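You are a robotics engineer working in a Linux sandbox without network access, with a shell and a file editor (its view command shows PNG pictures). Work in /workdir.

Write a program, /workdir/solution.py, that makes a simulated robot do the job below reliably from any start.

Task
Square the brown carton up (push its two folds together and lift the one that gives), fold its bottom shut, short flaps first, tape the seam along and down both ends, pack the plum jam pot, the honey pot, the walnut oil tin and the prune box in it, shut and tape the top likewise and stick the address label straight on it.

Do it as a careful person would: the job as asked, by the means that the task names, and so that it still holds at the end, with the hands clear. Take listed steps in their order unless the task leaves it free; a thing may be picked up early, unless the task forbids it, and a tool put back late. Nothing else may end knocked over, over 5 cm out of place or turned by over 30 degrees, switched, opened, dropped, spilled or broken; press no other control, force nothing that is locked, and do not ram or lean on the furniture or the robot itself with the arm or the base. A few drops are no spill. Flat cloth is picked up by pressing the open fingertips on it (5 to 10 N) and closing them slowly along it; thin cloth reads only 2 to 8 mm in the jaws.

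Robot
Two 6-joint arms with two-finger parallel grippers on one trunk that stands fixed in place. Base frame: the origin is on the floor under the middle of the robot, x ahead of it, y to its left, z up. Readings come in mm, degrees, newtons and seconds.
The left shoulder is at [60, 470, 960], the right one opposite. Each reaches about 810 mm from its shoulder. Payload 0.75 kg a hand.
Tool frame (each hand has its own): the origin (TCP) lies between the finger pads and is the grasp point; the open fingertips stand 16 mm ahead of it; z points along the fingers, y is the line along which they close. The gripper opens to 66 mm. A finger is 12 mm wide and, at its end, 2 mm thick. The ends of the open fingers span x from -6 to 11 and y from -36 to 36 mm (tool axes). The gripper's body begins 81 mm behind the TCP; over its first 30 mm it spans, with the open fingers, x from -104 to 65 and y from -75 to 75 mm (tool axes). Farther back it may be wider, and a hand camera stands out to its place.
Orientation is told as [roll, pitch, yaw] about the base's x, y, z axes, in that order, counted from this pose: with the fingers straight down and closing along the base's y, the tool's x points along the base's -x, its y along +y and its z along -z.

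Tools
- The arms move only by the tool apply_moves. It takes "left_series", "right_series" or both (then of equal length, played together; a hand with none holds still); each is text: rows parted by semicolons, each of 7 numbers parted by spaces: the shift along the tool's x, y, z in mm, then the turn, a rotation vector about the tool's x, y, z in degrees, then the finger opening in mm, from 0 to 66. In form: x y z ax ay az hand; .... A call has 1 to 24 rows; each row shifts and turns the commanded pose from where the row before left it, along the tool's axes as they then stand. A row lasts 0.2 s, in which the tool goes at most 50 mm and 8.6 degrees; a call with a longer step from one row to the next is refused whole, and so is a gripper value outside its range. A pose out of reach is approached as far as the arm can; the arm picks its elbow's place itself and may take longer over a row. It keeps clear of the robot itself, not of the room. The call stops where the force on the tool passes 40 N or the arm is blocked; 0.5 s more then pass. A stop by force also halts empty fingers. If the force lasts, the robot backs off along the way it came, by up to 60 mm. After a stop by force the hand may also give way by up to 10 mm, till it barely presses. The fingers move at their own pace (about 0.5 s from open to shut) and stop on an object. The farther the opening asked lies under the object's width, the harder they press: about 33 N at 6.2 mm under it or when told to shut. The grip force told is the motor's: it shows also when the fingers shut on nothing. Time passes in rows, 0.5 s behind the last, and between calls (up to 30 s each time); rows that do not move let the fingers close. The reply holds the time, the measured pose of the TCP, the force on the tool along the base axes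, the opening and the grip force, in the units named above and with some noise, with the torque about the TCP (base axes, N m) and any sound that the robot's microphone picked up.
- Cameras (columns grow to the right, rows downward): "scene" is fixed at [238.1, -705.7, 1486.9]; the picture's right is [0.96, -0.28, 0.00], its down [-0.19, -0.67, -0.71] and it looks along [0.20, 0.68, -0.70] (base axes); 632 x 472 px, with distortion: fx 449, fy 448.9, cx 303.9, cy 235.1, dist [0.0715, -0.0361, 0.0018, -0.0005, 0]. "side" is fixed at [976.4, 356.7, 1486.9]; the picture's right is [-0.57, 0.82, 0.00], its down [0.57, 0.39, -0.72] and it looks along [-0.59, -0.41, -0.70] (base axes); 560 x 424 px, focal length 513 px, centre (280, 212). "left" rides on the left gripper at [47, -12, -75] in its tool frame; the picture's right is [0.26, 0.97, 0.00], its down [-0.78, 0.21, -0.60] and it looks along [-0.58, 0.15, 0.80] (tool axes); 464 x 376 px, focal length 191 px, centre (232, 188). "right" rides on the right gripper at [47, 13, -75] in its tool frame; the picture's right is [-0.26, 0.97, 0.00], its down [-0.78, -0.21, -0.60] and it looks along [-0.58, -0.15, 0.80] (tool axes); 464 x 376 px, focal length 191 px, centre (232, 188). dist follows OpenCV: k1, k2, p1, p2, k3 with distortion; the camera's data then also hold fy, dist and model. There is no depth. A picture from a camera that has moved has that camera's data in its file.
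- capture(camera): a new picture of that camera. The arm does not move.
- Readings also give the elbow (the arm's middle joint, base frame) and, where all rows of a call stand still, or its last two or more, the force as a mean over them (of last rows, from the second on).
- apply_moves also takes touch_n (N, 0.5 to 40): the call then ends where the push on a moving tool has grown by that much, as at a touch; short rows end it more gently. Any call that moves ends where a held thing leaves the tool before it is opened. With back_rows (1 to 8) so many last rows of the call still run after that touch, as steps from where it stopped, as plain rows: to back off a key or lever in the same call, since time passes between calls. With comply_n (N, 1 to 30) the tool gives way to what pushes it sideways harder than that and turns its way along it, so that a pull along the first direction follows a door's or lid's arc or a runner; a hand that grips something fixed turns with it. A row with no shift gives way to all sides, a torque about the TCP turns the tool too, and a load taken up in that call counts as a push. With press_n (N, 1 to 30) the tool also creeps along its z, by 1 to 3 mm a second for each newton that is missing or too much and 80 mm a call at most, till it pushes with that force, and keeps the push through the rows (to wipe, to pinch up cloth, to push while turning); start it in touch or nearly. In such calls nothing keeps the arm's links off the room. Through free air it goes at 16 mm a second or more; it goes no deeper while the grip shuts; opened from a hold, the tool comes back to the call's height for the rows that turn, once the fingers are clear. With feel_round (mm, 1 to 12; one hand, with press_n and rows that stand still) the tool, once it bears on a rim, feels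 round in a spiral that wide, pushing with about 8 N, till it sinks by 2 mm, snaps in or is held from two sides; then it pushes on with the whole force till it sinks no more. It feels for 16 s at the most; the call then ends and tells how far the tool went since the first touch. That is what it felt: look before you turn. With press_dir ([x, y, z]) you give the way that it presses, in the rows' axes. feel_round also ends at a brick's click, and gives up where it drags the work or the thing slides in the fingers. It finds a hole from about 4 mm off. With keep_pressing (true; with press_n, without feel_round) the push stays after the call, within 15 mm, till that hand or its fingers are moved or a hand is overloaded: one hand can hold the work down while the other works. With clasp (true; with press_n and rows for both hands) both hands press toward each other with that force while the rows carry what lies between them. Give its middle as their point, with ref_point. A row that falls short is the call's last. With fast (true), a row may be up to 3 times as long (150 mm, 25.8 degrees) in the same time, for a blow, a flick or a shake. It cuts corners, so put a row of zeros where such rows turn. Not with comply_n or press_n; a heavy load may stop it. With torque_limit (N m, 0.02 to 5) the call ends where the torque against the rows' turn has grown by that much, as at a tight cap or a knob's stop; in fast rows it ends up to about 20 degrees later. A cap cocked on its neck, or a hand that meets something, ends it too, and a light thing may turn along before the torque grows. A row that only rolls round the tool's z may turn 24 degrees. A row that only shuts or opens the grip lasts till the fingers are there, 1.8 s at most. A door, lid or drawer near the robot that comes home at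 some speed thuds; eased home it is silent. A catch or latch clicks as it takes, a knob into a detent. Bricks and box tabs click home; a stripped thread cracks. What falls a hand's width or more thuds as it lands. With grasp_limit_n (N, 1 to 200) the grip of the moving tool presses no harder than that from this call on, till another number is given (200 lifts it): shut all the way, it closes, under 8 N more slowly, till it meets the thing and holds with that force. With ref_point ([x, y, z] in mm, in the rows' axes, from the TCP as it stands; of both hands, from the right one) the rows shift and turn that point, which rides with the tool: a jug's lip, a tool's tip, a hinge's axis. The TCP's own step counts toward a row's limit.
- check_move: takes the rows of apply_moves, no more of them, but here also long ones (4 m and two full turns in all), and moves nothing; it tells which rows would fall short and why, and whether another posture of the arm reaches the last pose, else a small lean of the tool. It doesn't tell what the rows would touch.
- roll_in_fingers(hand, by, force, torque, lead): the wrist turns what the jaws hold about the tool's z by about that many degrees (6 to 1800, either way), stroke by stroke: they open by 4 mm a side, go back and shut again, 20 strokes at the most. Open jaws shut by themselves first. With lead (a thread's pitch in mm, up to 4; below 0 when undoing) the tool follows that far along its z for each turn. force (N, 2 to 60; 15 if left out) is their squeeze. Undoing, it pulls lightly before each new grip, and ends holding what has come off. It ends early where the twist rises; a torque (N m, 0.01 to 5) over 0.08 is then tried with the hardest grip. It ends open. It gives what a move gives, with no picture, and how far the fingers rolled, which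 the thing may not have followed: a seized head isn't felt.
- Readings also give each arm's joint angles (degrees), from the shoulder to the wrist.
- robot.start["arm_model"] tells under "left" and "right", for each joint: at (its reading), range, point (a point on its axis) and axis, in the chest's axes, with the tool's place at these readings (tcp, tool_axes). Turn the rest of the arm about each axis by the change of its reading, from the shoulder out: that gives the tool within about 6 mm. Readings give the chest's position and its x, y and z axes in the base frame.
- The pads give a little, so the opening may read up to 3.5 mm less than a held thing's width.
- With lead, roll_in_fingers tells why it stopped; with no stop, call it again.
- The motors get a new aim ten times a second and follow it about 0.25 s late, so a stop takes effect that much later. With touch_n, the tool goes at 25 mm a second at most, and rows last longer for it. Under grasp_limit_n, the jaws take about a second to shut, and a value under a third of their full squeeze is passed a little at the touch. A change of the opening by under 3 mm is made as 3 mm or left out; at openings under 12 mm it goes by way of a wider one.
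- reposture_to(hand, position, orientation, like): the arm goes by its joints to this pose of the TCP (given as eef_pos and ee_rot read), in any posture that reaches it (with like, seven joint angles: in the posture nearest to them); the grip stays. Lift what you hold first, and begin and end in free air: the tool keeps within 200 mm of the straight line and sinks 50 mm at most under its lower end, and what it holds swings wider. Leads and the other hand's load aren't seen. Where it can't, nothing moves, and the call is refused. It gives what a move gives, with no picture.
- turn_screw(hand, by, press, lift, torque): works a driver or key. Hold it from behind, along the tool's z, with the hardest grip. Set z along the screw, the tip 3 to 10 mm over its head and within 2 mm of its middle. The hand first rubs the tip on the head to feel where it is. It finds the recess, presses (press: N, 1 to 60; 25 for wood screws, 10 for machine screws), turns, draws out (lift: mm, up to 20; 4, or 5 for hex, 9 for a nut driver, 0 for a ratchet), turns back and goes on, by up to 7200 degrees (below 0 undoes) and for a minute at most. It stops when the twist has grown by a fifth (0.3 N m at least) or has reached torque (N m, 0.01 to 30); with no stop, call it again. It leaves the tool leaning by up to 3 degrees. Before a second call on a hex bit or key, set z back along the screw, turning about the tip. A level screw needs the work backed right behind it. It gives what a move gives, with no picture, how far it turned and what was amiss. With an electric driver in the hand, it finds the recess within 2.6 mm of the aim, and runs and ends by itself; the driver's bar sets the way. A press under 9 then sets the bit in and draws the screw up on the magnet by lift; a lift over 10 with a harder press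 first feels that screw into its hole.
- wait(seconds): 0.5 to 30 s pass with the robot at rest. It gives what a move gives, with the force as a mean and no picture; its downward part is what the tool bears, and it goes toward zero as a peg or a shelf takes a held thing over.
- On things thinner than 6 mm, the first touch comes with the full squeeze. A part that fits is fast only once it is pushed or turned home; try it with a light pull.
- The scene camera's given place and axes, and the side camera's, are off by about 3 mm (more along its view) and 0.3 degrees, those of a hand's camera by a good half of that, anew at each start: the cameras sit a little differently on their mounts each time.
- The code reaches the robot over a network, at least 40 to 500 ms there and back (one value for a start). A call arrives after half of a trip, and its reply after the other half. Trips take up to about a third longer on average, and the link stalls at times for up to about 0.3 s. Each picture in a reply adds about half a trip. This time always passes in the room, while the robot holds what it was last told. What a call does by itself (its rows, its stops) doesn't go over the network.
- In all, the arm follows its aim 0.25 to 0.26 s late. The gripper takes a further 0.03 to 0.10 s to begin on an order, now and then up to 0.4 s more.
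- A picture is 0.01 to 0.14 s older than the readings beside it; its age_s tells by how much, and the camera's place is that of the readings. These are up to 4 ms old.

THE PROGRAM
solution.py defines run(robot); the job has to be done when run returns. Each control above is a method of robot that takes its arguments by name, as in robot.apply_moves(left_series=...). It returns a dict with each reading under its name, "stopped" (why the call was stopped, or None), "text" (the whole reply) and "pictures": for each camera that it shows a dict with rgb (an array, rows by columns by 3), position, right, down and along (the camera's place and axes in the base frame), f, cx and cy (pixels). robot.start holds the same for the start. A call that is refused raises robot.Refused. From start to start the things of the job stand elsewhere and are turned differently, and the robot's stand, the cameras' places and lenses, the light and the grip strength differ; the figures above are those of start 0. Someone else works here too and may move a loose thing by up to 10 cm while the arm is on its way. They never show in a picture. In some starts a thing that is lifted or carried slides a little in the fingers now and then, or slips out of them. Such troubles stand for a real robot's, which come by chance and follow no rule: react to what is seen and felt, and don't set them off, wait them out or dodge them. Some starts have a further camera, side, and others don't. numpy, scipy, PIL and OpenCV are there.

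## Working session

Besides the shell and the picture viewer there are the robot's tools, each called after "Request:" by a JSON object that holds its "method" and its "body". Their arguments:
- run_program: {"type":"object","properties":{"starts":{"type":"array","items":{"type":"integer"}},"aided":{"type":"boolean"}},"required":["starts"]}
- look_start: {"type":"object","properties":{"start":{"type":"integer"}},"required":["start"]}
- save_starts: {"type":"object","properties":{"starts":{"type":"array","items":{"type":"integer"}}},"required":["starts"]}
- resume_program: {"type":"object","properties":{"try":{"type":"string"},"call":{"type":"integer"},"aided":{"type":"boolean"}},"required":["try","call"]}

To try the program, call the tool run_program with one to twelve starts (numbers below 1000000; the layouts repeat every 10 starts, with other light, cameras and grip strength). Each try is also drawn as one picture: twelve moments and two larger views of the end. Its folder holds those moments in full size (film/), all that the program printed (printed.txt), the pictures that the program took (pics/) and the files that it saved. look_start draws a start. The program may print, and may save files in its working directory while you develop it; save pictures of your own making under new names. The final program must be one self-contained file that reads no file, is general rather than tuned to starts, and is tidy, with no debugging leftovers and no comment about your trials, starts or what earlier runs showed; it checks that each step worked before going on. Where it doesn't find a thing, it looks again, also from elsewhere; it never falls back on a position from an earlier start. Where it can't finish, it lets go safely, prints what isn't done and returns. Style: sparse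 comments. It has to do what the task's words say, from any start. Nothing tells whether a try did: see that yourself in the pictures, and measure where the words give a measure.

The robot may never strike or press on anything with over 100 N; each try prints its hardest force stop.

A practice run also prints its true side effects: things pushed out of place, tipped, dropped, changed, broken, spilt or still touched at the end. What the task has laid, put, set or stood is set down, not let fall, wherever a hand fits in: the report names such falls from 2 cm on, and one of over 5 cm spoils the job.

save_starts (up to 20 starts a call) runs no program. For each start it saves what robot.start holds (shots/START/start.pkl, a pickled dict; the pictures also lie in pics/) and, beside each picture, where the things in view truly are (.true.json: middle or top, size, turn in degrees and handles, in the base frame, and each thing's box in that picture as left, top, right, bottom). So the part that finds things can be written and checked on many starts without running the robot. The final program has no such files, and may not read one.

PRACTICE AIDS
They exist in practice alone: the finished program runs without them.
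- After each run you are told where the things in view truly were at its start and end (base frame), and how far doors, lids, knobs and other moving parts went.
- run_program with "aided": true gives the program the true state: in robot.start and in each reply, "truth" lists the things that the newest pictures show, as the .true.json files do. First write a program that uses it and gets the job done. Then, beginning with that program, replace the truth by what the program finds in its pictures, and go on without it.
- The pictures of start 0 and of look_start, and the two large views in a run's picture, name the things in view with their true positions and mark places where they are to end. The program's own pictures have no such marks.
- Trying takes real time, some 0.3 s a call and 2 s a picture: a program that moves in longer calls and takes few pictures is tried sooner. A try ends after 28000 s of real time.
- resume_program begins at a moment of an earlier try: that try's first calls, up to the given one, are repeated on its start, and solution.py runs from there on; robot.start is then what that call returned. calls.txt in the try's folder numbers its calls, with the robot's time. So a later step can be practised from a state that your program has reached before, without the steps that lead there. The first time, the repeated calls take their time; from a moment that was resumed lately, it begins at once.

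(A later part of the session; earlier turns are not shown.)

```bash
cd /workdir && cat src/c_camera.py src/d_carton.py src/e_travel.py
```

```text
class View:
    """A picture with its lens and place. The place of a hand's picture follows the arm's calibration."""

    def __init__(self, picture, arm=None):
        self.rgb, self.arm = np.ascontiguousarray(picture['rgb'][:, :, :3], np.uint8), arm
        self.lens = np.array([[picture['f'], 0, picture['cx']], [0, picture.get('fy', picture['f']), picture['cy']], [0, 0, 1]])
        self.dist = np.array(picture.get('dist', np.zeros(5)), float)
        self.told = Pose(picture['position'], axes(picture['along'], x=picture['right']))
        if arm:
            self.q, self.on_tool = arm.q.copy(), arm.reading.inv @ self.told
        self.locate()

    def locate(self):
        self.pose = self.arm.pose_at(self.q) @ self.arm.mount @ self.on_tool if self.arm else self.told

    def project(self, points):
        """Pixels of points; those behind the camera or far off its axis land outside the picture."""
        local = self.pose.inv @ points
        depth = local[..., 2]
        seen = depth > (0.3 if self.arm else 0.6) * norm(local)
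        x, y = (local[..., k] / np.where(seen, depth, 1) for k in (0, 1))
        if self.dist.any():
            k1, k2, p1, p2, k3 = self.dist
            r2 = x * x + y * y
            gain = 1 + r2 * (k1 + r2 * (k2 + r2 * k3))
            x, y = x * gain + 2 * p1 * x * y + p2 * (r2 + 2 * x * x), y * gain + p1 * (r2 + 2 * y * y) + 2 * p2 * x * y
        pixels = np.stack([x, y], -1) * self.lens.diagonal()[:2] + self.lens[:2, 2]
        return np.where(seen[..., None], pixels, -1000.0)

    def sample(self, image, points):
        """Values of a picture-sized image at a two-dimensional grid of points; zero outside."""
        pixels = self.project(points).astype(np.float32)
        return cv2.remap(image, pixels[..., 0], pixels[..., 1], cv2.INTER_LINEAR)


def finger_mask(views):
    """The pixels of a hand's camera that its own open fingers leave free."""
    dark = np.percentile([view.rgb.max(2) for view in views], 80, axis=0)
    dark = dark < 0.5 * np.percentile(dark, 80)
    return 1 - cv2.dilate(dark.astype(np.uint8), np.ones((7, 7)))


def features(view, free):
    """SIFT features of the picture as if it looked straight down: rays (camera axes), descriptors, angles."""
    focal, half = 240, 400
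    down = lambda u, v: np.stack([(half - v) / focal, (half - u) / focal, -np.ones_like(u, float)], -1)
    points = view.pose.p + down(*np.meshgrid(np.arange(2 * half), np.arange(2 * half)))
    grey = (255 * (cv2.cvtColor(view.rgb, cv2.COLOR_RGB2GRAY) / 255) ** 0.7).astype(np.uint8)
    mask = cv2.erode(view.sample(free, points), np.ones((7, 7)))
    keys, words = cv2.SIFT_create(1500, contrastThreshold=0.012).detectAndCompute(view.sample(grey, points), mask)
    if len(keys) < 2:
        return np.zeros((2, 3)) + Z, np.zeros((2, 128), np.float32), np.zeros(2)
    rays = unit(down(*(np.array([key.pt for key in keys]).T - 0.25)))
    return rays @ view.pose.R, np.sqrt(words / words.sum(1, keepdims=True)), np.array([key.angle for key in keys], np.float32)


def match_views(views, found):
    """Index pairs of views and the rays of the features that they share."""
    matches = []
    for i, j in itertools.combinations(range(len(views)), 2):
        (rays_i, words_i, angles_i), (rays_j, words_j, angles_j) = found[i], found[j]
        baseline = views[j].pose.p - views[i].pose.p
        if norm(baseline) < 30:
            continue
        likeness = words_i @ words_j.T
        likeness[np.abs(np.abs(angles_i[:, None] - angles_j) - 180) < 155] = 0
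        rows, best = np.arange(len(rays_i)), likeness.argmax(1)
        top, mutual = likeness[rows, best], likeness.argmax(0)[best] == rows
        likeness[rows, best] = 0
        normals = unit(np.cross(baseline, rays_i @ views[i].pose.R.T))
        off_plane = np.abs((normals * (rays_j[best] @ views[j].pose.R.T)).sum(1))
        good = mutual & (1 - top < 0.56 * (1 - likeness.max(1))) & (off_plane < 0.25)
        if good.sum() >= 6:
            matches.append(np.c_[np.tile([i, j], (good.sum(), 1)), rays_i[good], rays_j[best[good]]])
    if not matches:
        raise Failure('the hand cameras show nothing to calibrate the arms on')
    matches = np.vstack(matches)
    return matches[:, 0].astype(int), matches[:, 1].astype(int), matches[:, 2:5], matches[:, 5:]


class Calibration:
    """Joint offsets, arm bases and camera mounts from features that the hands' pictures share."""
    SPREAD = np.tile([1, 0.6, 0.6, 4, 4, 5, 4, 4, 4, 0.3, 0.3, 0.3, 1.5, 1.5, 1.5, 0.2, 0.2, 0.2], 2)

    def __init__(self, arms, views):
        self.arms, self.views = arms, views
        for arm in arms:
            arm.free = finger_mask([view for view in views if view.arm is arm])
        self.i, self.j, self.rays_i, self.rays_j = match_views(views, [features(view, view.arm.free) for view in views])

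    def apply(self, values):
        for arm, own in zip(self.arms, values.reshape(2, 18)):
            arm.offsets, arm.mount = own[:6], Pose.small(own[12:])
            arm.base = Pose(arm.shoulder) @ Pose.small(own[6:12]) @ Pose(-arm.shoulder)
        for view in self.views:
            view.locate()
        return np.array([view.pose.p for view in self.views]), np.array([view.pose.R for view in self.views])

    def rays(self, values):
        places, turns = self.apply(values)
        a, b = np.einsum('nij,nj->ni', turns[self.i], self.rays_i), np.einsum('nij,nj->ni', turns[self.j], self.rays_j)
        return places[self.i], places[self.j] - places[self.i], a, b

    def errors(self, values):
        _, baseline, a, b = self.rays(values)
        return (baseline * np.cross(a, b)).sum(1) / np.hypot(norm(np.cross(baseline, a)), norm(np.cross(baseline, b)))

    def solve(self):
        values = np.zeros(36)
        for scale in (0.08, 0.05, 0.03, 0.02, 0.012, 0.008, 0.005, 0.003, 0.002, 0.002, 0.002, 0.002):
            errors = self.errors(values)
            slopes = np.column_stack([(self.errors(values + 0.01 * step) - errors) / 0.01 for step in np.eye(36)])
            weights = 1 / (1 + (errors / scale) ** 2) ** 2 / max(2 * scale, 0.004) ** 2
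            normal = (slopes.T * weights) @ slopes + np.diag(self.SPREAD ** -2.0)
            values = values - np.linalg.solve(normal, (slopes.T * weights) @ errors + values / self.SPREAD ** 2)
        self.values, self.good = values, np.abs(self.errors(values)) < 0.003
        self.covariance = np.linalg.inv(normal)
        return self.good.mean()

    def points(self):
        place, baseline, a, b = self.rays(self.values)
        normal = np.cross(a, b)
        depth = (np.cross(baseline, b) * normal).sum(1) / (normal * normal).sum(1)
        return (place + a * depth[:, None])[self.good & (depth > 0) & (norm(normal) > 0.15)]
TABLE = 740.0
LENGTH, WIDTH, HEIGHT, FLAP, CARD = 220.0, 150.0, 101.0, 76.0, 3.5
LONG, SHORT = ('front', 'back'), ('left', 'right')
TOP, BOTTOM = 1, -1


class Carton:
    """The carton: z points to its top, x along the seam to its left wall, y to its back wall."""

    def __init__(self, pose, shear=90.0, folds=None):
        self.pose, self.shear = pose, shear
        self.folds = {(side, end): 0.0 for side in LONG + SHORT for end in (TOP, BOTTOM)} | (folds or {})

    def but(self, pose=None, shear=None, folds=None):
        return Carton(pose or self.pose, shear or self.shear, self.folds | (folds or {}))

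    def wall(self, side):
        """Frame in the middle of a wall: y points inward."""
        slant = WIDTH / 2 * heading(180 - self.shear)
        middle, turn = {'front': (-slant, 0), 'back': (slant, 180), 'left': (LENGTH / 2 * X, 180 - self.shear),
                        'right': (-LENGTH / 2 * X, -self.shear)}[side]
        return self.pose @ Pose(middle, rot_z(turn)) @ Pose(-CARD / 2 * Y)

    def hinge(self, side, end):
        """Frame in the middle of a crease: y points inward, z along the unfolded flap."""
        return self.wall(side) @ Pose(end * (HEIGHT / 2 - CARD * (side in SHORT)) * Z, rot_y(90 - 90 * end))

    def flap(self, side, end, fold=None):
        return self.hinge(side, end) @ Pose(R=rot_x(-(self.folds[side, end] if fold is None else fold)))

    def panels(self):
        """Frame, half width and the span along z of every wall and flap."""
        for side in LONG + SHORT:
            half = (LENGTH if side in LONG else WIDTH) / 2
            yield self.wall(side), half, -HEIGHT / 2, HEIGHT / 2
            for end in (TOP, BOTTOM):
                yield self.flap(side, end), half - 3, 0, FLAP

    def points(self, step=300):
        return np.vstack([frame @ block((-half, half), (0, 0), (low, high), step=step) for frame, half, low, high in self.panels()])

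    def boxes(self):
        return [(frame @ Pose((low + high) / 2 * Z), vec(half, CARD / 2, (high - low) / 2)) for frame, half, low, high in self.panels()]

    def resting(self, gap=0.0):
        """The same carton with its lowest point that far over the table."""
        return self.but(self.pose + (TABLE + gap - self.points()[:, 2].min()) * Z)

    def grasp(self, side, end, along, radius, roll=1):
        """Tool pose that takes a flap from its free edge."""
        return self.flap(side, end) @ Pose.placing(TIP, vec(along, 0, radius), axes(-Z, x=roll * X))
FURNITURE = [(Pose((800, 0, TABLE - 30)), vec(510, 1000, 30)),  # the table
             (Pose((-100, 0, 813)), vec(280, 700, 30)),  # the robot's platform
             (Pose((640, -170, TABLE), rot_y(20)) @ Pose((100, 0, 200)), vec(100, 240, 220))]  # the back of the bench


class Traveller(Body):
    """Finds free ways for the arms among the known things."""

    def __init__(self, robot):
        super().__init__(robot)
        self.things = {}

    def clearance(self, arm, joints):
        """Distance from the arm, at each of these postures, to the things and to the other arm."""
        other = self.right if arm is self.left else self.left
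        centres, radii = other.shell(other.aim_q, other.grip)
        shells = [arm.shell(q, arm.grip) for q in joints]
        points, own = np.array([shell[0] for shell in shells]), shells[0][1]
        gaps = np.array([(cdist(each, centres) - radii).min(1) for each in points])
        for frame, half in FURNITURE + sum(self.things.values(), []):
            gaps = np.minimum(gaps, norm(np.maximum(np.abs(frame.inv @ points) - half, 0)))
        return (gaps - own).min(1)

    def is_free(self, arm, corners, room):
        joints = np.vstack([np.linspace(a, b, int(np.abs((b - a) / (2, 2, 3, 6, 6, 12)).max()) + 2)
                            for a, b in zip(corners, corners[1:])])
        gaps = self.clearance(arm, joints)
        gone = np.cumsum(norm(np.diff(joints[:, :3], axis=0, prepend=joints[:1, :3])))
        return (gaps >= np.minimum(room, np.minimum(gaps[0] + gone, gaps[-1] + gone[-1] - gone) - 2)).all()

    def find_way(self, arm, goal, room):
        start, random = arm.aim_q, np.random.default_rng(0)

        def drawn_back(q, by):
            moved = arm.joints_for(arm.pose_at(q).ahead(-by[0]) + by[1] * Z, q)
            return q if moved is None or moved[4] * q[4] < 0 else moved

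        retreats = [(0, 0), (60, 0), (0, 80), (50, 120), (120, 0), (0, 200)]
        ways = [[drawn_back(start, a), drawn_back(goal, b)] for a, b in sorted(itertools.product(retreats, retreats), key=np.sum)]
        for k in range(60):
            first, last = ways[k % 12]
            via = (first + last) / 2 + vec(-10, -15, 0, 0, 0, 0) + random.normal(size=6) * (20, 15, 20, 20, 20, 20)
            if arm.margin(via) > 3:
                ways.append([first, via, last])
        return next((way + [goal] for way in ways if self.is_free(arm, [start, *way, goal], room)), None)

    def travel(self, arm, *routes):
        """Goes to the start of whichever route of poses suits the arm best, and returns that route."""
        options = []
        for route in routes:
            poses = dense(route if isinstance(route, list) else [route])
            for q in arm.solutions(poses[0]):
                path = arm.track(poses, q)
                if path:
                    ease = min(20, min(map(arm.margin, path))) + min(20, min(abs(each[4]) for each in path))
                    options.append((ease - norm(q - arm.aim_q) / 60 - 3 * (q[4] * arm.aim_q[4] < 0), q, route))
        for room, (_, q, route) in itertools.product((40, 22), sorted(options, key=lambda option: -option[0])):
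            way = self.find_way(arm, q, room)
            if way:
                if not all(self.swing({arm: corner}) for corner in way if norm(corner - arm.aim_q) > 0.1):
                    raise Failure(f'the {arm.name} arm was stopped on its way')
                return route
        raise Failure(f'the {arm.name} arm finds no way to {np.round(poses[0].p)}')
```

```bash
cd /workdir && cat dev/load.py dev/dry.py dev/mont.py; ls runs | tail -40; ls dev
```

```text
import glob as _g
for _f in sorted(_g.glob('/workdir/src/*.py')): exec(compile(open(_f).read(),_f,'exec'))
import pickle,os,json,time
np.set_printoptions(precision=1,suppress=True,linewidth=200)
def fake_body(n):
    class R: start=pickle.load(open(f'/workdir/shots/{n}/start.pkl','rb'))
    return Body(R)
def set_cal(arms,values):
    for arm,own in zip(arms,values.reshape(2,18)):
        arm.offsets, arm.mount = own[:6], Pose.small(own[12:]); arm.base = Pose(arm.shoulder) @ Pose.small(own[6:12]) @ Pose(-arm.shoulder); arm.pose=arm.pose_at(arm.q)
def ortho(v,z,x0,x1,y0,y1,s,grid=50):
    xs=np.arange(x1,x0,-1/s); ys=np.arange(y1,y0,-1/s)
    P=np.stack([*np.meshgrid(xs,ys,indexing='ij'),np.full((len(xs),len(ys)),z)],-1); uv=v.project(P).astype(np.float32)
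    im=cv2.remap(v.rgb[:,:,::-1].copy(),uv[...,0],uv[...,1],cv2.INTER_CUBIC)
    if grid:
        for x in range(int(np.ceil(x0/grid)*grid),int(x1),grid):
            cv2.line(im,(0,int((x1-x)*s)),(im.shape[1],int((x1-x)*s)),(255,255,0),1); cv2.putText(im,str(x),(2,int((x1-x)*s)-2),0,0.4,(255,255,255))
        for y in range(int(np.ceil(y0/grid)*grid),int(y1),grid):
            cv2.line(im,(int((y1-y)*s),0),(int((y1-y)*s),im.shape[0]),(255,255,0),1); cv2.putText(im,str(y),(int((y1-y)*s)+2,12),0,0.4,(255,255,255))
    return im
def tile(ims,cols,path='/workdir/tmp/a.png',scale=1):
    h=max(i.shape[0] for i in ims); w=max(i.shape[1] for i in ims)
    ims=[cv2.copyMakeBorder(i,0,h-i.shape[0],0,w-i.shape[1],0) for i in ims]; ims+=[np.zeros_like(ims[0])]*(-len(ims)%cols)
    im=np.vstack([np.hstack(ims[i:i+cols]) for i in range(0,len(ims),cols)])
    cv2.imwrite(path,cv2.resize(im,None,fx=scale,fy=scale,interpolation=cv2.INTER_AREA if scale<1 else cv2.INTER_CUBIC))
def load_view(path):
    d=pickle.load(open(path,'rb')); v=View.__new__(View); v.__dict__.update(d); v.pose=Pose(*d['pose']); v.arm=d['arm']; return v
class DevMixin:
    """call counting, marks, truth, saved views"""
    n=0; truth={}
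    def call(s,control,**k):
        r=super().call(control,**k); s.n+=1; s.last=r; s.last_control=control
        if r.get('truth'): s.truth={t['name'].replace('brown carton','c'):t for t in r['truth']}
        if control!='capture':
            pickle.dump((s.n,r['t'],bool(r.get('stopped')),[(a.q,a.aim_q,a.force,np.array(r.get(a.name+'_torque',[0,0,0])),a.width) for a in s.arms]),open('log.pkl','ab'))
            extra=[l for l in r['text'].split('\n') if l.strip() and not l.startswith(('t:','left_','right_','chest')) and 'joints allow' not in l and 'stops so far' not in l]
            if extra or r.get('stopped'): print('  >>',s.n,str(r.get('stopped'))[:70],[e[:110] for e in extra if not e.startswith('stopped')])
        return r
    def mark(s,tag=''):
        if s.last_control=='capture': s.call('wait',seconds=0.5)
        def flat(o):
            if isinstance(o,Pose): return ('#P',o.p,o.R)
            if isinstance(o,Arm): return ('#A',o.name)
            if isinstance(o,dict): return {flat(k):flat(v) for k,v in o.items()}
            if isinstance(o,list): return [flat(v) for v in o]
            if type(o).__name__ in globals() and hasattr(o,'__dict__') and not isinstance(o,type): return ('#O',type(o).__name__,flat(o.__dict__))
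            if isinstance(o,tuple): return ('#T',tuple(flat(v) for v in o))
            return o
        st=flat({k:v for k,v in s.__dict__.items() if k not in('robot','last','arms','left','right')}); arms=[flat(a.__dict__) for a in s.arms]
        pickle.dump((st,arms),open(f'state_{s.n}.pkl','wb')); print('MARK',tag,s.n)
    @classmethod
    def resume(cls,robot,run,n):
        s=cls.__new__(cls); st,arms=pickle.load(open(f'/workdir/runs/{run}/state_{n}.pkl','rb'))
        s.arms=[Arm.__new__(Arm),Arm.__new__(Arm)]; s.left,s.right=s.arms
        def un(o):
            if isinstance(o,tuple):
                if o[0]=='#P': return Pose(o[1],o[2])
                if o[0]=='#A': return s.arms[o[1]=='right']
                if o[0]=='#T': return tuple(un(v) for v in o[1])
                if o[0]=='#O': x=globals()[o[1]].__new__(globals()[o[1]]); x.__dict__.update(un(o[2])); return x
            if isinstance(o,dict): return {un(k):un(v) for k,v in o.items()}
            if isinstance(o,list): return [un(v) for v in o]
            return o
        for a,d in zip(s.arms,arms): a.__dict__.update(un(d))
        s.__dict__.update(un(st)); s.robot=robot
        for a in s.arms:
            if not hasattr(a,'sent'): a.sent=a.aim_nominal; a.push=np.zeros(3); a.push_at=TIP
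            if not hasattr(a,'lag'): a.lag=np.zeros(3)
            if not hasattr(a,'slip'): a.slip=np.zeros(6)
            if not hasattr(a,'load'): a.load=np.zeros((0,3))
        if not hasattr(s,'things'): s.things={'goods':[(Pose((450,310,770)),vec(130,100,32))],'gun':[(Pose((677,211,769)),vec(63,154,29))],'feeder':[(Pose((445,-340,778)),vec(80,60,38))]}
        if robot is not None: s.last=robot.start
        return s
    def pic(s,cam,tag=None):
        name=cam if isinstance(cam,str) else cam.name
        v=View(s.call('capture',camera=name)['pictures'][name],{'left':s.left,'right':s.right}.get(name))
        s.keep(v,tag); return v
    def keep(s,v,tag=None):
        pickle.dump(dict(rgb=v.rgb,lens=v.lens,dist=v.dist,pose=(v.pose.p,v.pose.R),arm=v.arm and v.arm.name,truth=s.truth,tools=[(a.pose.p,a.pose.R,a.width) for a in s.arms]),open(f'v{s.n:04d}{"_"+tag if tag else ""}.pkl','wb'))
    def show(s,tag='',*names):
        o=[''.join(w[0] for w in n.split()[1:])+f"={t['now']:.0f}" for n,t in s.truth.items() if 'now' in t]
        c=s.truth.get('c'); print(tag,s.n,(c['centre'],c['yaw'],c['tilt']) if c else '',' '.join(o),*[(t['centre'],t['yaw'],t['tilt']) for n,t in s.truth.items() if any(k in n for k in names)])
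    def snap(s,tag='',guess=None,cams=('scene',)):
        t={}
        for c in cams: s.pic(c); t.update(s.truth)
        s.truth=t
        if type(s.robot).__name__=='Fake': s.c=guess or s.c; s.things['carton']=s.c.boxes(); return s.c
        s.c=true_carton(t,guess or s.c); s.things['carton']=s.c.boxes(); print(tag,s.n,desc(s.c)); return s.c
    def st(s,a,tag=''): print(' ',tag,a.name[0],a.pose.p,'e',a.pose.p-a.aim.p,'de',to_rotvec(a.pose.R@a.aim.R.T),'f',a.force,'w',a.width,'q',a.q.round().astype(int))
    def goto(s,a,pose,flip=False):
        q=[q for q in a.solutions(pose) if (q[4]<0)==flip]
        if not q: raise Failure(f'no posture {pose.p}')
        s.swing({a:q[0]})
class Dev(DevMixin,Traveller):
    @classmethod
    def fresh(cls,robot,n):
        s=cls(robot); set_cal(s.arms,pickle.load(open(f'/workdir/dev/cal{n}.pkl','rb')))
        dx,dy,dw={3:(2,-6,-0.6),14:(5.5,0.5,0.3)}[n]; g=(Pose((473+dx,-40+dy,0),rot_z(dw))@Pose((-473,40,0))).inv
        for a in s.arms: a.base=g@a.base; a.pose=a.pose_at(a.q)
        return s
def tip(p,R): return Pose.placing(TIP,np.asarray(p,float),R)
def cam_aim(a,pos,target,down):
    cam=Pose(vec(47,-12,-75),axes(vec(-.58,.15,.8),x=vec(.26,.97,0))) if a.name=='left' else Pose(vec(47,13,-75),axes(vec(-.58,-.15,.8),x=vec(-.26,.97,0)))
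    return Pose(pos,axes(np.asarray(target,float)-pos,y=np.asarray(down,float)))@cam.inv
def gunpose(p,az,beta):
    t=heading(az); return Pose(p,np.column_stack([cosd(beta)*t+sind(beta)*Z,-sind(beta)*t+cosd(beta)*Z,np.cross(t,Z)]))
def look_pose(a,pos,target,down=Z,off=18):
    P=cam_aim(a,pos,target,down); right=unit(np.cross(down,np.asarray(target,float)-pos))
    return P.turned(-off*right,np.asarray(pos,float))
def rate(a,poses):
    o=[]
    for q in a.solutions(poses[0]):
        p=a.track(dense(poses),q)
        if p is not None: o.append((round(min(a.margin(x) for x in p)),round(min(abs(x[4]) for x in p)),bool(q[4]<0),p))
    return o
def gap(a,qa,ga,c,qc,gc):
    from scipy.spatial.distance import cdist
    (A,ra),(B,rb)=a.shell(qa,ga),c.shell(qc,gc); return (cdist(A,B)-ra[:,None]-rb).min()
def read_log(run):
    o=[]; f=open(_g.glob(f'/workdir/runs/{run}*/log.pkl')[0],'rb')
    while True:
        try: o.append(pickle.load(f))
        except EOFError: return o
def jac(a,q):
    P=a.nominal(q); J=[]
    for e in np.eye(6):
        Q=a.nominal(q+0.01*e); J.append(np.r_[(Q.p-P.p)/1000/np.radians(0.01),to_rotvec(Q.R@P.R.T)/0.01])
    return np.array(J).T
def true_carton(truth,guess):
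    """fit the model to the listed parts"""
    obs=[]; folds=dict(guess.folds); sh=guess.shear
    for n,t in truth.items():
        w=n.split()
        if w[0]!='c' or len(w)==2: continue
        if len(w)==1: obs.append((lambda c:c.wall('front').p,t['centre']))
        elif w[2]=='wall': obs.append((lambda c,s=w[1]:c.wall(s).p,t['centre'])); sh=t['now'] if w[1]!='back' else 180-t['now']
        else:
            e=TOP if w[2]=='top' else BOTTOM; folds[w[1],e]=t['now']
            obs.append((lambda c,s=w[1],e=e:c.hinge(s,e).p,t['pivot'])); obs.append((lambda c,s=w[1],e=e:c.flap(s,e)@vec(0,0,38),t['centre']))
    mk=lambda x:Carton(guess.pose@Pose.small(x),sh,folds)
    r=least_squares(lambda x:np.concatenate([f(mk(x))-p for f,p in obs]+[1e-3*x]),np.zeros(6))
    if np.abs(r.fun).max()>2.5: print('  truth fit',np.abs(r.fun).max().round(1))
    return mk(r.x)
def desc(c):
    P=c.pose; return f"p{P.p} az{P.yaw:.1f} up{P.R[:,2].round(2).tolist()} sh{c.shear:.0f} "+' '.join(f"{s[0]}{'t' if e>0 else 'b'}={v:.0f}" for (s,e),v in c.folds.items() if abs(v)>2)
def lying(x,y,yaw=0,shear=2): 
    c=Carton(Pose(R=axes(X,x=Y)),shear); return c.but(Pose((x,y,742),rot_z(yaw))@Pose(-c.wall('front').p)@c.pose)
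def upright(x,y,az,shear=90,folds=None,end=BOTTOM,gap=0): return Carton(Pose((x,y,0),rot_z(az)@rot_x(180*(end==BOTTOM))),shear,folds).resting(gap)
# kinematic dry run of solution.py: python dev/dry.py [start]
import sys,os,runpy
exec(open('/workdir/dev/load.py').read())
class Fake:
    dry=True
    class Refused(Exception): pass
    def __init__(s,n):
        s.start=pickle.load(open(f'/workdir/shots/{n}/start.pkl','rb')); s.truth=json.load(open(f'/workdir/shots/{n}/pics/000_scene.true.json'))['things']
    def reply(s,**k):
        b=sys._getframe(2).f_locals['self']; r=dict(stopped=None,text='',t=0,truth=s.truth)
        for a in b.arms:
            P=a.nominal(a.aim_q); r.update({a.name+'_eef_pos':P.p,a.name+'_ee_rot':Rotation.from_matrix(P.R@DOWN).as_euler('xyz',degrees=True),a.name+'_joint angles':np.insert(a.aim_q,2,0),a.name+'_contact_force':[0,0,0],a.name+'_grip_width':a.grip})
        from scipy.spatial.distance import cdist
        (A,ra),(B,rb)=[a.shell(a.aim_q,a.grip) for a in b.arms]; d=(cdist(A,B)-ra[:,None]-rb).min()
        low=[(P[:len(PALM),2]-740).min() for P in (A,B)]; mg=[a.margin(a.aim_q) for a in b.arms]
        if d<25 or min(low)<8 or min(mg)<6 or min(abs(a.aim_q[4]) for a in b.arms)<8: print('call',b.n+1,'gap %.0f'%d,'palm',np.round(low),'margin',np.round(mg),'q4',[round(a.aim_q[4]) for a in b.arms],file=sys.stderr)
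        return r
    def apply_moves(s,**k):
        for key,v in k.items():
            if key.endswith('series'):
                for row in v.split(';'):
                    x=np.array(row.split(),float); assert norm(x[:3])<=50 and norm(x[3:6])<=8.6,(key,x)
        return s.reply()
    def wait(s,**k): return s.reply()
    def reposture_to(s,**k):
        b=sys._getframe(1).f_locals['self']; a=[a for a in b.arms if a.name==k['hand']][0]; a.aim_q=np.delete(k['like'],2); return s.reply()
    def capture(s,camera): return dict(pictures={camera:s.start['pictures'].get(camera,s.start['pictures']['scene'])},truth=s.truth)
os.makedirs('/workdir/tmp/dry',exist_ok=True); os.chdir('/workdir/tmp/dry')
import io,contextlib
with contextlib.redirect_stdout(io.StringIO() if '-v' not in sys.argv else sys.stdout) as o:
    runpy.run_path('/workdir/solution.py')['run'](Fake(int(sys.argv[1]) if len(sys.argv)>1 else 3))
print('dry ok')
import sys,glob,cv2,numpy as np,os
# mont.py run cols scale [filters]
run=glob.glob(f'/workdir/runs/{sys.argv[1]}*')[0]; cols=int(sys.argv[2]); sc=float(sys.argv[3]); flt=sys.argv[4:]
fs=[f for f in sorted(glob.glob(run+'/pics/*.png'),key=lambda f:int(os.path.basename(f).split('_')[0])) if not os.path.basename(f).startswith('000')]
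crop=None; rng=None
for a in list(flt):
    if a.startswith('crop='): crop=[int(x) for x in a[5:].split(',')]; flt.remove(a)
    if a.startswith('n='): rng=[int(x) for x in a[2:].split('-')]; flt.remove(a)
if flt: fs=[f for f in fs if any(k in os.path.basename(f) for k in flt)]
if rng: fs=[f for f in fs if rng[0]<=int(os.path.basename(f).split('_')[0])<=rng[1]]
ims=[]
for f in fs:
    i=cv2.imread(f)
    if crop: i=i[crop[1]:crop[3],crop[0]:crop[2]]
    i=cv2.resize(i,None,fx=sc,fy=sc,interpolation=cv2.INTER_CUBIC if sc>1 else cv2.INTER_AREA)
    cv2.putText(i,os.path.basename(f)[:-4],(4,16),0,0.5,(0,255,255),1); ims.append(i)
h=max(i.shape[0] for i in ims); w=max(i.shape[1] for i in ims)
ims=[cv2.copyMakeBorder(i,0,h-i.shape[0],0,w-i.shape[1],0) for i in ims]
while len(ims)%cols: ims.append(np.zeros_like(ims[0]))
cv2.imwrite('/workdir/tmp/a.png',np.vstack([np.hstack(ims[i:i+cols]) for i in range(0,len(ims),cols)]))
print(len(fs))
002_start3
003_start3
004_start3
005_start3
006_start3
007_start3
008_start1
009_start1
010_start1
011_start3
012_start14
012_start3
013_start3
014_start3
015_start3
016_start3
017_start3
018_start3
019_start3
020_start3
021_start3
022_start3
023_start3
024_start3
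025_start3
026_start3
027_start3
028_start14
028_start3
028_start7
029_start3
030_start3
031_start3
032_start3
033_start3
034_start3
__pycache__
ba.py
ba2.py
ba3.py
base.py
cal14.pkl
cal3.pkl
dry.py
load.py
mont.py
```

View /workdir/start0/pics/000_scene.png

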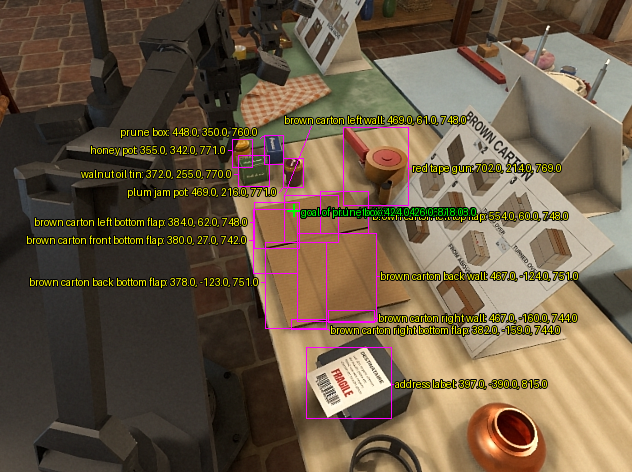

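```bash
cd /workdir && ls runs/034_start3 | head -50; cat runs/034_start3/printed.txt | tail -30; cat runs/034_start3/solution.py; cat runs/033_start3/solution.py
```

```text
calls.txt
film
film.png
log.pkl
pics
printed.txt
solution.py
state_220.pkl
state_229.pkl
state_236.pkl
v0210.pkl
v0217.pkl
v0218.pkl
v0219.pkl
v0226.pkl
v0228.pkl
v0231.pkl
v0233.pkl
v0234.pkl
v0235.pkl
yawed 210 p[413.9  25.8 870.9] az51.9 up[-0.0, 0.0, -1.0] sh86 fb=-6 bb=-7 lb=161 rb=155
rel 219 p[416.1  26.5 866.4] az50.5 up[-0.0, -0.0, -1.0] sh87 fb=-6 bb=-7 lb=97 rb=97
MARK rel 220
45 226 p[437.2   7.2 866.4] az50.4 up[-0.0, -0.0, -1.0] sh87 fb=9 bb=49 lb=97 rb=96
    left [10.3  0.1 32.9] [-9.6 -7.  -8.7] [-11.   11.5   2.2]
    right [-0.5 47.  45.5] [  8.7 -10.2   3.8] [19.1  6.1 -0.2]
90 228 p[458.7 -10.  868. ] az49.7 up[-0.02, 0.02, -1.0] sh87 bb=71 lb=95 rb=95
    left [  6.3  -8.  -12.2] [ -6.   -3.2 -15.2] [ 0.1 -0.9  5.6]
    right [ -2.7 118.4   4.4] [-8.9  3.3  0.1] [-0.1  1.2  8.7]
MARK 90 229
110 231 p[470.4 -19.9 873.5] az49.7 up[-0.09, 0.08, -0.99] sh87 bb=90 lb=93 rb=98
    left [  6.  -28.1 -50. ] [ -8.8  -0.4 -18.4] [ 1.  -1.1  5.4]
    right [ -1.6 120.6 -25.6] [ 2.5 -5.1 -1.9] [-0.5  0.6  7.6]
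rel 235 p[462.3 -12.7 866.4] az50.7 up[-0.0, -0.0, -1.0] sh87 bb=46 lb=93 rb=94
MARK rel 236
exec(open('/workdir/dev/load.py').read())
def run(robot):
    b=Dev.resume(robot,'033_start3',208); L=b.left; R=b.right; c=b.c; S={L:'left',R:'right'}; ALL=('left','right','scene')
    def hand(side,y,z,tilt=0,grip=66):
        Rm=rot_x(tilt)@axes(-Z,x=X); local=vec(2.5,0,16)+Y*np.sign(Rm[1,1])*grip/2
        return c.hinge(side,BOTTOM)@Pose.placing(local,vec(0,y,z),Rm)
    def arc(side,a,r=48,load=1):
        T=5.8*(min(a,12)+0.33*max(0,a-12))*load
        return hand(side,r*sind(a)-4*cosd(a),r*cosd(a)+2*sind(a),12+8*min(1,a/120)),66,c.hinge(side,BOTTOM).R@vec(0,cosd(a),-sind(a))*T/r
    c1=upright(412,25,52,87,c.folds); M=c1.pose@c.pose.inv
    b.follow({a:(M@a.aim,a.grip,0*Z) for a in S},speed=8,turn=3,rest=1); c=b.snap('yawed',c1)
    b.follow({a:[(hand(S[a],32,-34,20,50),50,-3*Z)]+[arc(S[a],k,load=l) for k,l in ((120,.5),(105,.2),(90,0))]+[hand(S[a],42,45,12)] for a in S},speed=10,rest=1)
    b.travel(L,tip(vec(380,200,1030),axes(heading(-40,-50),x=-Z))); b.travel(R,tip(vec(440,-130,1030),axes(heading(95,-45),x=-Z))); c=b.snap('rel',cams=ALL); b.mark('rel')
    S={L:'front',R:'back'}; az=c.pose.yaw
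    RM={L:axes(heading(az-90,-50),x=-Z),R:axes(heading(az+48,-42),x=-Z)}
    def pt(a,y,z,u=0): return tip(c.hinge(S[a],BOTTOM)@vec(0,y,z)+u*c.pose.R[:,0],RM[a])
    def larc(a,k,r=52,load=1,u=0):
        T=8.0*(min(k+6,12)+0.33*max(0,k-6))*load
        return pt(a,r*sind(k)-7*cosd(k),r*cosd(k)+7*sind(k),u),0,c.hinge(S[a],BOTTOM).R@vec(0,cosd(k),-sind(k))*T/r
    def rep(t):
        cc=b.snap(t)
        for a in S: print('   ',a.name,cc.hinge(S[a],BOTTOM).inv@(a.pose@TIP),a.pose.p-a.aim.p,a.force)
    b.follow({a:[(pt(a,-40,100),0),pt(a,-30,52)] for a in S},speed=15); b.settle({a:pt(a,-30,52) for a in S})
    b.follow({a:[larc(a,k) for k in (-6,10,25,45)] for a in S},speed=6,rest=1); rep('45')
    b.follow({a:[larc(a,k) for k in (60,75,90)] for a in S},speed=6,rest=1); rep('90'); b.mark('90')
    b.follow({a:[larc(a,k) for k in (100,110)] for a in S},speed=4,rest=1); rep('110')
    b.follow({a:[larc(a,k,load=l) for k,l in ((90,.6),(70,.3),(50,0))]+[pt(a,10,80)] for a in S},speed=8,rest=1); c=b.snap('rel',cams=ALL); b.mark('rel')
exec(open('/workdir/dev/load.py').read())
def run(robot):
    b=Dev.resume(robot,'032_start3',191); L=b.left; R=b.right; c=b.c; S={L:'left',R:'right'}
    def hand(side,y,z,tilt=0,grip=66):
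        Rm=rot_x(tilt)@axes(-Z,x=X); local=vec(2.5,0,16)+Y*np.sign(Rm[1,1])*grip/2
        return c.hinge(side,BOTTOM)@Pose.placing(local,vec(0,y,z),Rm)
    def arc(side,a,r=48,load=1):
        T=5.8*(min(a,12)+0.33*max(0,a-12))*load
        return hand(side,r*sind(a)-4*cosd(a),r*cosd(a)+2*sind(a),12+8*min(1,a/120)),66,c.hinge(side,BOTTOM).R@vec(0,cosd(a),-sind(a))*T/r
    for a in S: a.grip=66; b.goto(a,hand(S[a],-30,95,12))
    b.follow({a:hand(S[a],-28,48,12) for a in S},speed=15); b.settle({a:hand(S[a],-28,48,12) for a in S})
    def rep(t):
        cc=b.snap(t)
        for a in S: print('   ',a.name,cc.hinge(S[a],BOTTOM).inv@(a.pose@vec(2.5,-a.width/2,16)),a.pose.p-a.aim.p,a.width)
    b.follow({a:[arc(S[a],k) for k in (0,15,30,45)] for a in S},speed=6,rest=1); rep('45')
    b.follow({a:[arc(S[a],k) for k in (60,75,90)] for a in S},speed=6,rest=1); rep('90')
    b.follow({a:[arc(S[a],k) for k in (105,118)] for a in S},speed=6,rest=1); rep('118'); b.mark('118')
    b.follow({a:[arc(S[a],k) for k in (130,138)] for a in S},speed=6,rest=1); rep('138')
    b.follow({a:[(hand(S[a],27,-39,20,w),w,-3*Z) for w in (55,44)]+[(hand(S[a],23,-41,20,24),24,-3*Z)] for a in S},speed=6,rest=2); rep('pinch'); b.mark('pinch')
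    b.follow({a:[(hand(S[a],32,-34,20,50),50,-3*Z)]+[arc(S[a],k,load=l) for k,l in ((120,.5),(105,.2),(90,0))]+[hand(S[a],42,60,15)] for a in S},speed=10,rest=1); c=b.snap('rel',cams=('left','right','scene')); b.mark('rel')
```

```bash
cd /workdir && cat runs/022_start3/solution.py; echo ------; cat runs/023_start3/solution.py; echo ------; cat runs/030_start3/solution.py; echo -----; cat runs/031_start3/solution.py; echo -----; cat runs/032_start3/solution.py; echo ----; cat runs/014_start3/solution.py; echo ----; cat runs/015_start3/solution.py
```

```text
exec(open('/workdir/dev/load.py').read())
def run(robot):
    b=Dev.fresh(robot,3); L=b.left; R=b.right
    def snap(t,cam='side'): b.pic(cam); b.show(t)
    hold=vec(482,-62,752)
    def RS(f,a=0): return rot_y(f)@rot_z(a)@axes(X,x=-Y)
    def low(g): return vec(2.5,g/2+1,16)
    def sp(x,z,y=-92,g=66): return Pose.placing(low(g),vec(x,y,z),RS(38))
    RL=axes(heading(-75,-50),x=Z)
    b.goto(R,sp(320,860)); b.goto(L,tip(hold+80*Z,RL)); b.move(L,(tip(hold+15*Z,RL),0)); b.move(L,tip(hold-2*Z,RL),speed=5); P0=L.aim
    for k in range(4): b.bear_down(L,7)
    snap('hold'); b.st(L)
    b.move(R,sp(330,760),speed=15); b.move(R,sp(335,744),speed=5,rest=1); b.settle({R:sp(335,744)}); print(R.pose@low(66))
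    b.move(R,R.aim+20*X,speed=4,rest=2); print(R.pose@low(66))
    cx=b.truth['c']['centre'][0]-50.5; dy=b.truth['c']['centre'][1]-35
    def arc(a,r,g=66,y=-92,f=38,t=0): return Pose.placing(low(g),vec(cx-r*cosd(a),y+dy,748+r*sind(a)),RS(f,t))
    b.lead({R:[arc(4,68),arc(10,63),arc(18,56),arc(26,50),arc(34,47),arc(38,46),arc(38,46)]}); print(R.pose@low(66),R.force); snap('a40',R)
    P=R.aim
    b.move(R,[(P@Pose((0,k*8,0)),66-16*k) for k in (1,2,3)]+[(P@Pose((0,31,0)),0)],speed=4,rest=3); b.st(R); snap('grip',R); b.mark('grip')
    b.move(L,P0,speed=8); b.move(L,P0+vec(0,0,25),speed=10); b.move(L,P0+vec(-20,170,120)); snap('unheld')
    cx=b.truth['c']['centre'][0]-50.5; dy=b.truth['c']['centre'][1]-35
    def flap(a,th=2,r=46,y=-92,t=0): return tip(vec(cx-r*cosd(a),y+dy+150*(1-cosd(th)),746+150*sind(th)+r*sind(a)),RS(a,t))
    b.lead({R:[flap(a) for a in (50,60,70,80,90,95,95)]}); b.st(R); snap('a95')
    b.lead({R:[flap(a) for a in (80,65,62)]}); snap('a62')
    b.set_grip(R,40); b.move(R,R.aim.ahead(-55),speed=10); snap('free'); b.mark('free')
------
exec(open('/workdir/dev/load.py').read())
def run(robot):
    b=Dev.resume(robot,'022_start3',46); L=b.left; R=b.right
    def snap(t,cam='side'): b.pic(cam); b.show(t)
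    def RS(f,a=0): return rot_y(f)@rot_z(a)@axes(X,x=-Y)
    def K():
        c=b.truth['c']; return Pose(vec(*c['centre'][:2],742),rot_z(c['yaw']+90))@Pose((-50.5,0,0))
    def flap(k,a,th=2,r=42,y=-200,t=0): return k@tip(vec(-r*cosd(a),y+150*(1-cosd(th)),3.7+150*sind(th)+r*sind(a)),RS(a,t))
    k=K(); G=flap(k,41)
    b.move(R,(G.ahead(-55),30)); b.move(R,G,speed=10); b.settle({R:G}); b.set_grip(R,0); b.st(R); snap('grip')
    k=Pose((405,30,742))
    b.move(R,flap(k,41),speed=10); b.settle({R:flap(k,41)}); snap('dragged')
    b.move(R,flap(k,90),turn=4); b.settle({R:flap(k,90)}); b.st(R); snap('90')
    b.call('wait',seconds=20); b.st(R); snap('90w')
    b.move(R,flap(k,55),turn=4); b.set_grip(R,30); b.call('wait',seconds=1); snap('rel'); b.call('wait',seconds=20); snap('relw')
    k=K(); G=flap(k,52); b.move(R,G); b.set_grip(R,0)
    RP=axes(heading(-8,-41),x=Y); RP=axes(heading(-8,-41),x=-Y); pin=k@vec(-50,-65,2)
    b.goto(L,tip(pin+vec(-70,60,110),RP)); b.move(L,tip(pin+vec(-40,10,30),RP),speed=15);  b.move(L,tip(pin+vec(0,0,6),RP),speed=8); b.settle({L:tip(pin+vec(0,0,6),RP)}); b.move(L,L.aim-6*Z,speed=4); b.press({L:-15*Z},rest=1); print(L.pose@TIP,pin); b.st(L); snap('pin'); b.mark('pin')
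    b.lead({R:[flap(k,52,t) for t in (6,12,20,30,40,50)]},limit=25); b.st(R); snap('t50')
    b.lead({R:[flap(k,52,t) for t in (60,70,80,90,100,110,116,116)]}); b.st(R); print(L.pose@TIP); snap('t116'); b.mark('t116')
    b.move(R,[flap(k,52,t) for t in (105,95,90,80)],speed=8); b.st(R); snap('t80')
    b.set_grip(R,40); b.move(R,R.aim.ahead(-60),speed=10); snap('free'); b.mark('free')
------
exec(open('/workdir/dev/load.py').read())
def run(robot):
    b=Dev.resume(robot,'023_start3',105); L=b.left; R=b.right
    def snap(t,cam='scene'): b.pic(cam); b.show(t)
    def RS(f,a=0): return rot_y(f)@rot_z(a)@axes(X,x=-Y)
    def flap(k,a,th=2,r=42,y=-232,t=0): return k@tip(vec(-r*cosd(a),y+150*(1-cosd(th)),3.7*(th<20)+150*sind(th)+r*sind(a)),RS(a,t))
    k=Pose((405,29,742)); G=flap(k,50,61)
    b.move(R,G.ahead(-55)); b.move(R,G,speed=10); b.settle({R:G}); b.set_grip(R,0)
    b.move(R,[flap(k,50,t) for t in (75,90,105,116,122,128)],speed=10,rest=1); b.settle({R:flap(k,50,126)},tries=1); b.st(R); snap('t126')
    b.move(R,[flap(k,50,t) for t in (115,100,85,74)],speed=10,rest=1); b.st(R)
    b.press({L:0*Z}); P=L.pose+12*Z; b.move(L,P,speed=6,rest=1); b.st(L); b.settle({L:P},tolerance=4); b.st(L); snap('lifted')
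    b.move(L,[tip(vec(322,-15,775),axes(heading(-8,-43),x=-Y)),tip(vec(318,130,800),axes(heading(-8,-45),x=-Y)),tip(vec(325,240,900),axes(heading(-10,-55),x=vec(0,-1,1)))]); snap('unpinned')
    b.goto(L,Pose((380,380,1050),DOWN))
    k=Pose((410,-5,742)); b.move(R,flap(k,50,74),speed=10,rest=1); b.settle({R:flap(k,50,74)}); snap('shifted'); b.mark('shifted')
    def sh(t): return -Y*150*max(0,cosd(120)-cosd(t))
    b.move(R,[(flap(k,50,t),0,vec(1,0,-n)) for t,n in ((76,3),(82,6),(90,9),(100,9))],speed=8,rest=1); b.st(R); snap('t100')
    b.move(R,[(flap(k,50,t),0,vec(1,2,-n)) for t,n in ((110,9),(120,9))],speed=8,rest=1); b.st(R); snap('t120')
    b.move(R,[(flap(k,50,t)+sh(t),0,vec(0,0,-7)) for t in (130,140,150)],speed=8,rest=2); b.st(R); snap('t150'); b.mark('t150')
    b.move(R,[(flap(k,50,t)+sh(150),0,vec(0,0,-n)) for t,n in ((135,5),(120,4),(105,2),(90,0))],speed=10,rest=1); b.st(R); snap('t90')
    b.move(R,R.aim+25*Z,speed=10,rest=1); snap('lift'); b.mark('lift')
-----
exec(open('/workdir/dev/load.py').read())
def run(robot):
    b=Dev.resume(robot,'030_start3',132); L=b.left; R=b.right; BB,FB=('back',BOTTOM),('front',BOTTOM)
    c0=b.snap('0',lying(454,16,0,67).but(folds={BB:-50})); x,y,az=420,-30,43
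    g=c0.flap(*BB).inv@(R.pose@TIP); print(g)
    gr=lambda c:c.grasp(*BB,g[0],g[2],-1); gl=lambda c:c.grasp(*FB,-82,42,1)
    out=[]
    for s in np.linspace(0,1,13):
        psi=74*s; w=(az-90)*np.clip((s-0.2)/0.7,0,1)
        out.append(c0.but(Pose(c0.pose.p+(vec(x,y,0)-c0.pose.p)*s,rot_z(w)@rot_y(psi)@c0.pose.R),folds={BB:-50+9*(cosd(psi)-1.4*sind(psi))}).resting(18))
    b.move(R,[gr(c) for c in out[:7]],speed=15,rest=1); b.snap('half',out[6]); print('   ',desc(out[6]))
    b.move(R,[gr(c) for c in out[7:]],speed=15,rest=1); b.snap('up',out[-1]); print('   ',desc(out[-1]))
    c=upright(x,y,az,67,{BB:-42}); b.move(R,gr(c),speed=8,rest=1); b.settle({R:gr(c)}); b.snap('down',c)
    c=upright(x,y,az,67,{BB:-30}); b.move(R,gr(c),speed=8,rest=1); b.settle({R:gr(c)}); c=b.snap('down',c); b.mark('stood')
    G=gl(c.but(folds={FB:-12})); b.goto(L,G.ahead(-80)); b.move(L,(G.ahead(-50),50)); b.move(L,G,speed=10); b.settle({L:G}); b.set_grip(L,0); b.st(L); b.snap('L')
    sq=lambda t:upright(x,y,az,t,{BB:-30,FB:-22},gap=3)
    def shear(ts):
        b.lead({R:[gr(sq(t)) for t in ts],L:[gl(sq(t)) for t in ts]},speed=10); b.st(L); b.st(R); b.snap(f't{ts[-1]}')
    shear([70,80,90,100,110]); shear([120,130,138,146,146]); b.mark('t146'); shear([130,115,100,90,90])
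    b.set_grip(L,50); b.move(L,L.aim.ahead(-60)); b.snap('Lfree'); b.mark('Lfree')
-----
exec(open('/workdir/dev/load.py').read())
def run(robot):
    b=Dev.resume(robot,'031_start3',177); L=b.left; R=b.right; BB,FB=('back',BOTTOM),('front',BOTTOM)
    c=b.c; g=c.flap(*BB).inv@(R.pose@TIP); gr=lambda c:c.grasp(*BB,g[0],g[2],-1)
    b.goto(L,Pose((380,330,1080),DOWN))
    b.move(R,[gr(upright(420,-30,44,90,{BB:f})) for f in (-20,-10,0)],speed=8,turn=4); b.snap('0')
    b.move(R,[gr(upright(405,5,66,90,{BB:0},gap=3))],speed=12,turn=4); G=gr(upright(405,5,66,90,{BB:10})); b.move(R,G,speed=6); b.settle({R:G}); b.snap('10')
    b.move(R,gr(upright(405,5,66,90,{BB:-3})),speed=6); b.set_grip(R,50); b.move(R,R.aim.ahead(-60)); c=b.snap('free',upright(405,5,66,90,{BB:-15})); b.mark('free')
    def hand(c,side,y,z,tilt=0,grip=66):
        roll=1 if side=='left' else -1
        Rm=rot_x(tilt)@axes(-Z,x=ROLL[side]*X); local=vec(2.5,0,16)+Y*np.sign(Rm[1,1])*grip/2
        return c.hinge(side,BOTTOM)@Pose.placing(local,vec(0,y,z),Rm)
    ROLL={'left':1,'right':1}; S={L:'left',R:'right'}
    def arc(c,side,a,r=46,tilt=12): return hand(c,side,r*sind(a)-4*cosd(a),r*cosd(a)+2*sind(a),tilt)
    if type(robot).__name__=='Fake':
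        for a in S:
            for ro in (1,-1):
                ROLL[S[a]]=ro; ps=[hand(c,S[a],-30,95,12),hand(c,S[a],-28,46,12)]+[arc(c,S[a],k) for k in range(0,121,15)]; print(a.name,ro,[o[:3] for o in rate(a,ps)],ps[-1].R[:,0],ps[-1].R[:,2],file=__import__('sys').stderr)
        ROLL.update(left=1,right=1)
    for a in S: b.goto(a,hand(c,S[a],-30,95,12))
    b.follow({a:hand(c,S[a],-28,46,12) for a in S},speed=15); b.settle({a:hand(c,S[a],-28,46,12) for a in S})
    b.follow({a:[arc(c,S[a],k) for k in (0,15,30,45)] for a in S},speed=6,rest=1); b.snap('45'); b.st(L); b.st(R)
    b.follow({a:[arc(c,S[a],k) for k in (60,75,90,105,115)] for a in S},speed=6,rest=1); b.settle({a:arc(c,S[a],115) for a in S}); b.snap('115',cams=('left','right','scene')); b.st(L); b.st(R); b.mark('115')
    b.follow({a:[arc(c,S[a],k) for k in (100,85,70,55)]+[hand(c,S[a],20,90,12)] for a in S},speed=10,rest=1); c=b.snap('rel',cams=('left','right','scene')); b.mark('rel')
----
exec(open('/workdir/dev/load.py').read())
def run(robot):
    b=Dev.fresh(robot,3); L=b.left; R=b.right
    b.goto(R,Pose((300,-400,1050),DOWN))
    G=Pose((630,62,769),np.column_stack([Y,X,-Z]))
    gam=15; H=Pose((192,30,2),rot_y(-gam))
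    P=(G@H); P=P.turned(-22*Y,P.p)
    b.goto(L,P.ahead(-70)+20*Z); b.move(L,P.ahead(-50)); b.pic(L); b.move(L,(P,50),speed=12); b.settle({L:P}); b.st(L); b.pic(L); b.mark('pre')
    b.set_grip(L,0); b.st(L); b.pic(L); b.show('grip','gun')
    b.move(L,P+30*Z,speed=8,rest=2); b.st(L); b.pic(L); b.show('up','gun'); b.pic('side')
    b.move(L,P+100*Z-60*X,speed=10,rest=2); b.st(L); b.pic(L); b.show('up','gun'); b.pic('side')
    b.call('wait',seconds=5); b.st(L); b.pic(L); b.show('up','gun'); print(b.last['text'])
    b.mark()
----
exec(open('/workdir/dev/load.py').read())
def run(robot):
    b=Dev.resume(robot,'014_start3',19); L=b.left; R=b.right
    H=Pose((192,30,2),rot_y(-38)); az=85; be=55
    def P(s,z,be=be): return gunpose(vec(465,-70,z)+s*heading(az),az,be)@H
    b.move(L,L.aim+100*Z)
    b.goto(L,P(0,860)); b.goto(R,look_pose(R,vec(380,-210,850),vec(465,-30,780)))
    def snap(t): b.st(L,t); b.pic(R); b.show(t,'gun'); print('    roller',(L.pose@H.inv).p,'tq',b.last.get('left_torque'))
    b.move(L,P(0,810),rest=2); snap('above'); b.pic(L); b.mark('above')
    for z in (790,775,760,745):
        b.move(L,P(0,z),speed=5,rest=2); snap(f'z{z}')
    for s in (30,60,110):
        b.move(L,P(s,745),speed=8,rest=2); snap(f's{s}')
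    b.mark('laid')
    b.move(L,P(130,810),speed=8,rest=2); snap('lift'); b.pic(L)
    print(list(b.truth))
```

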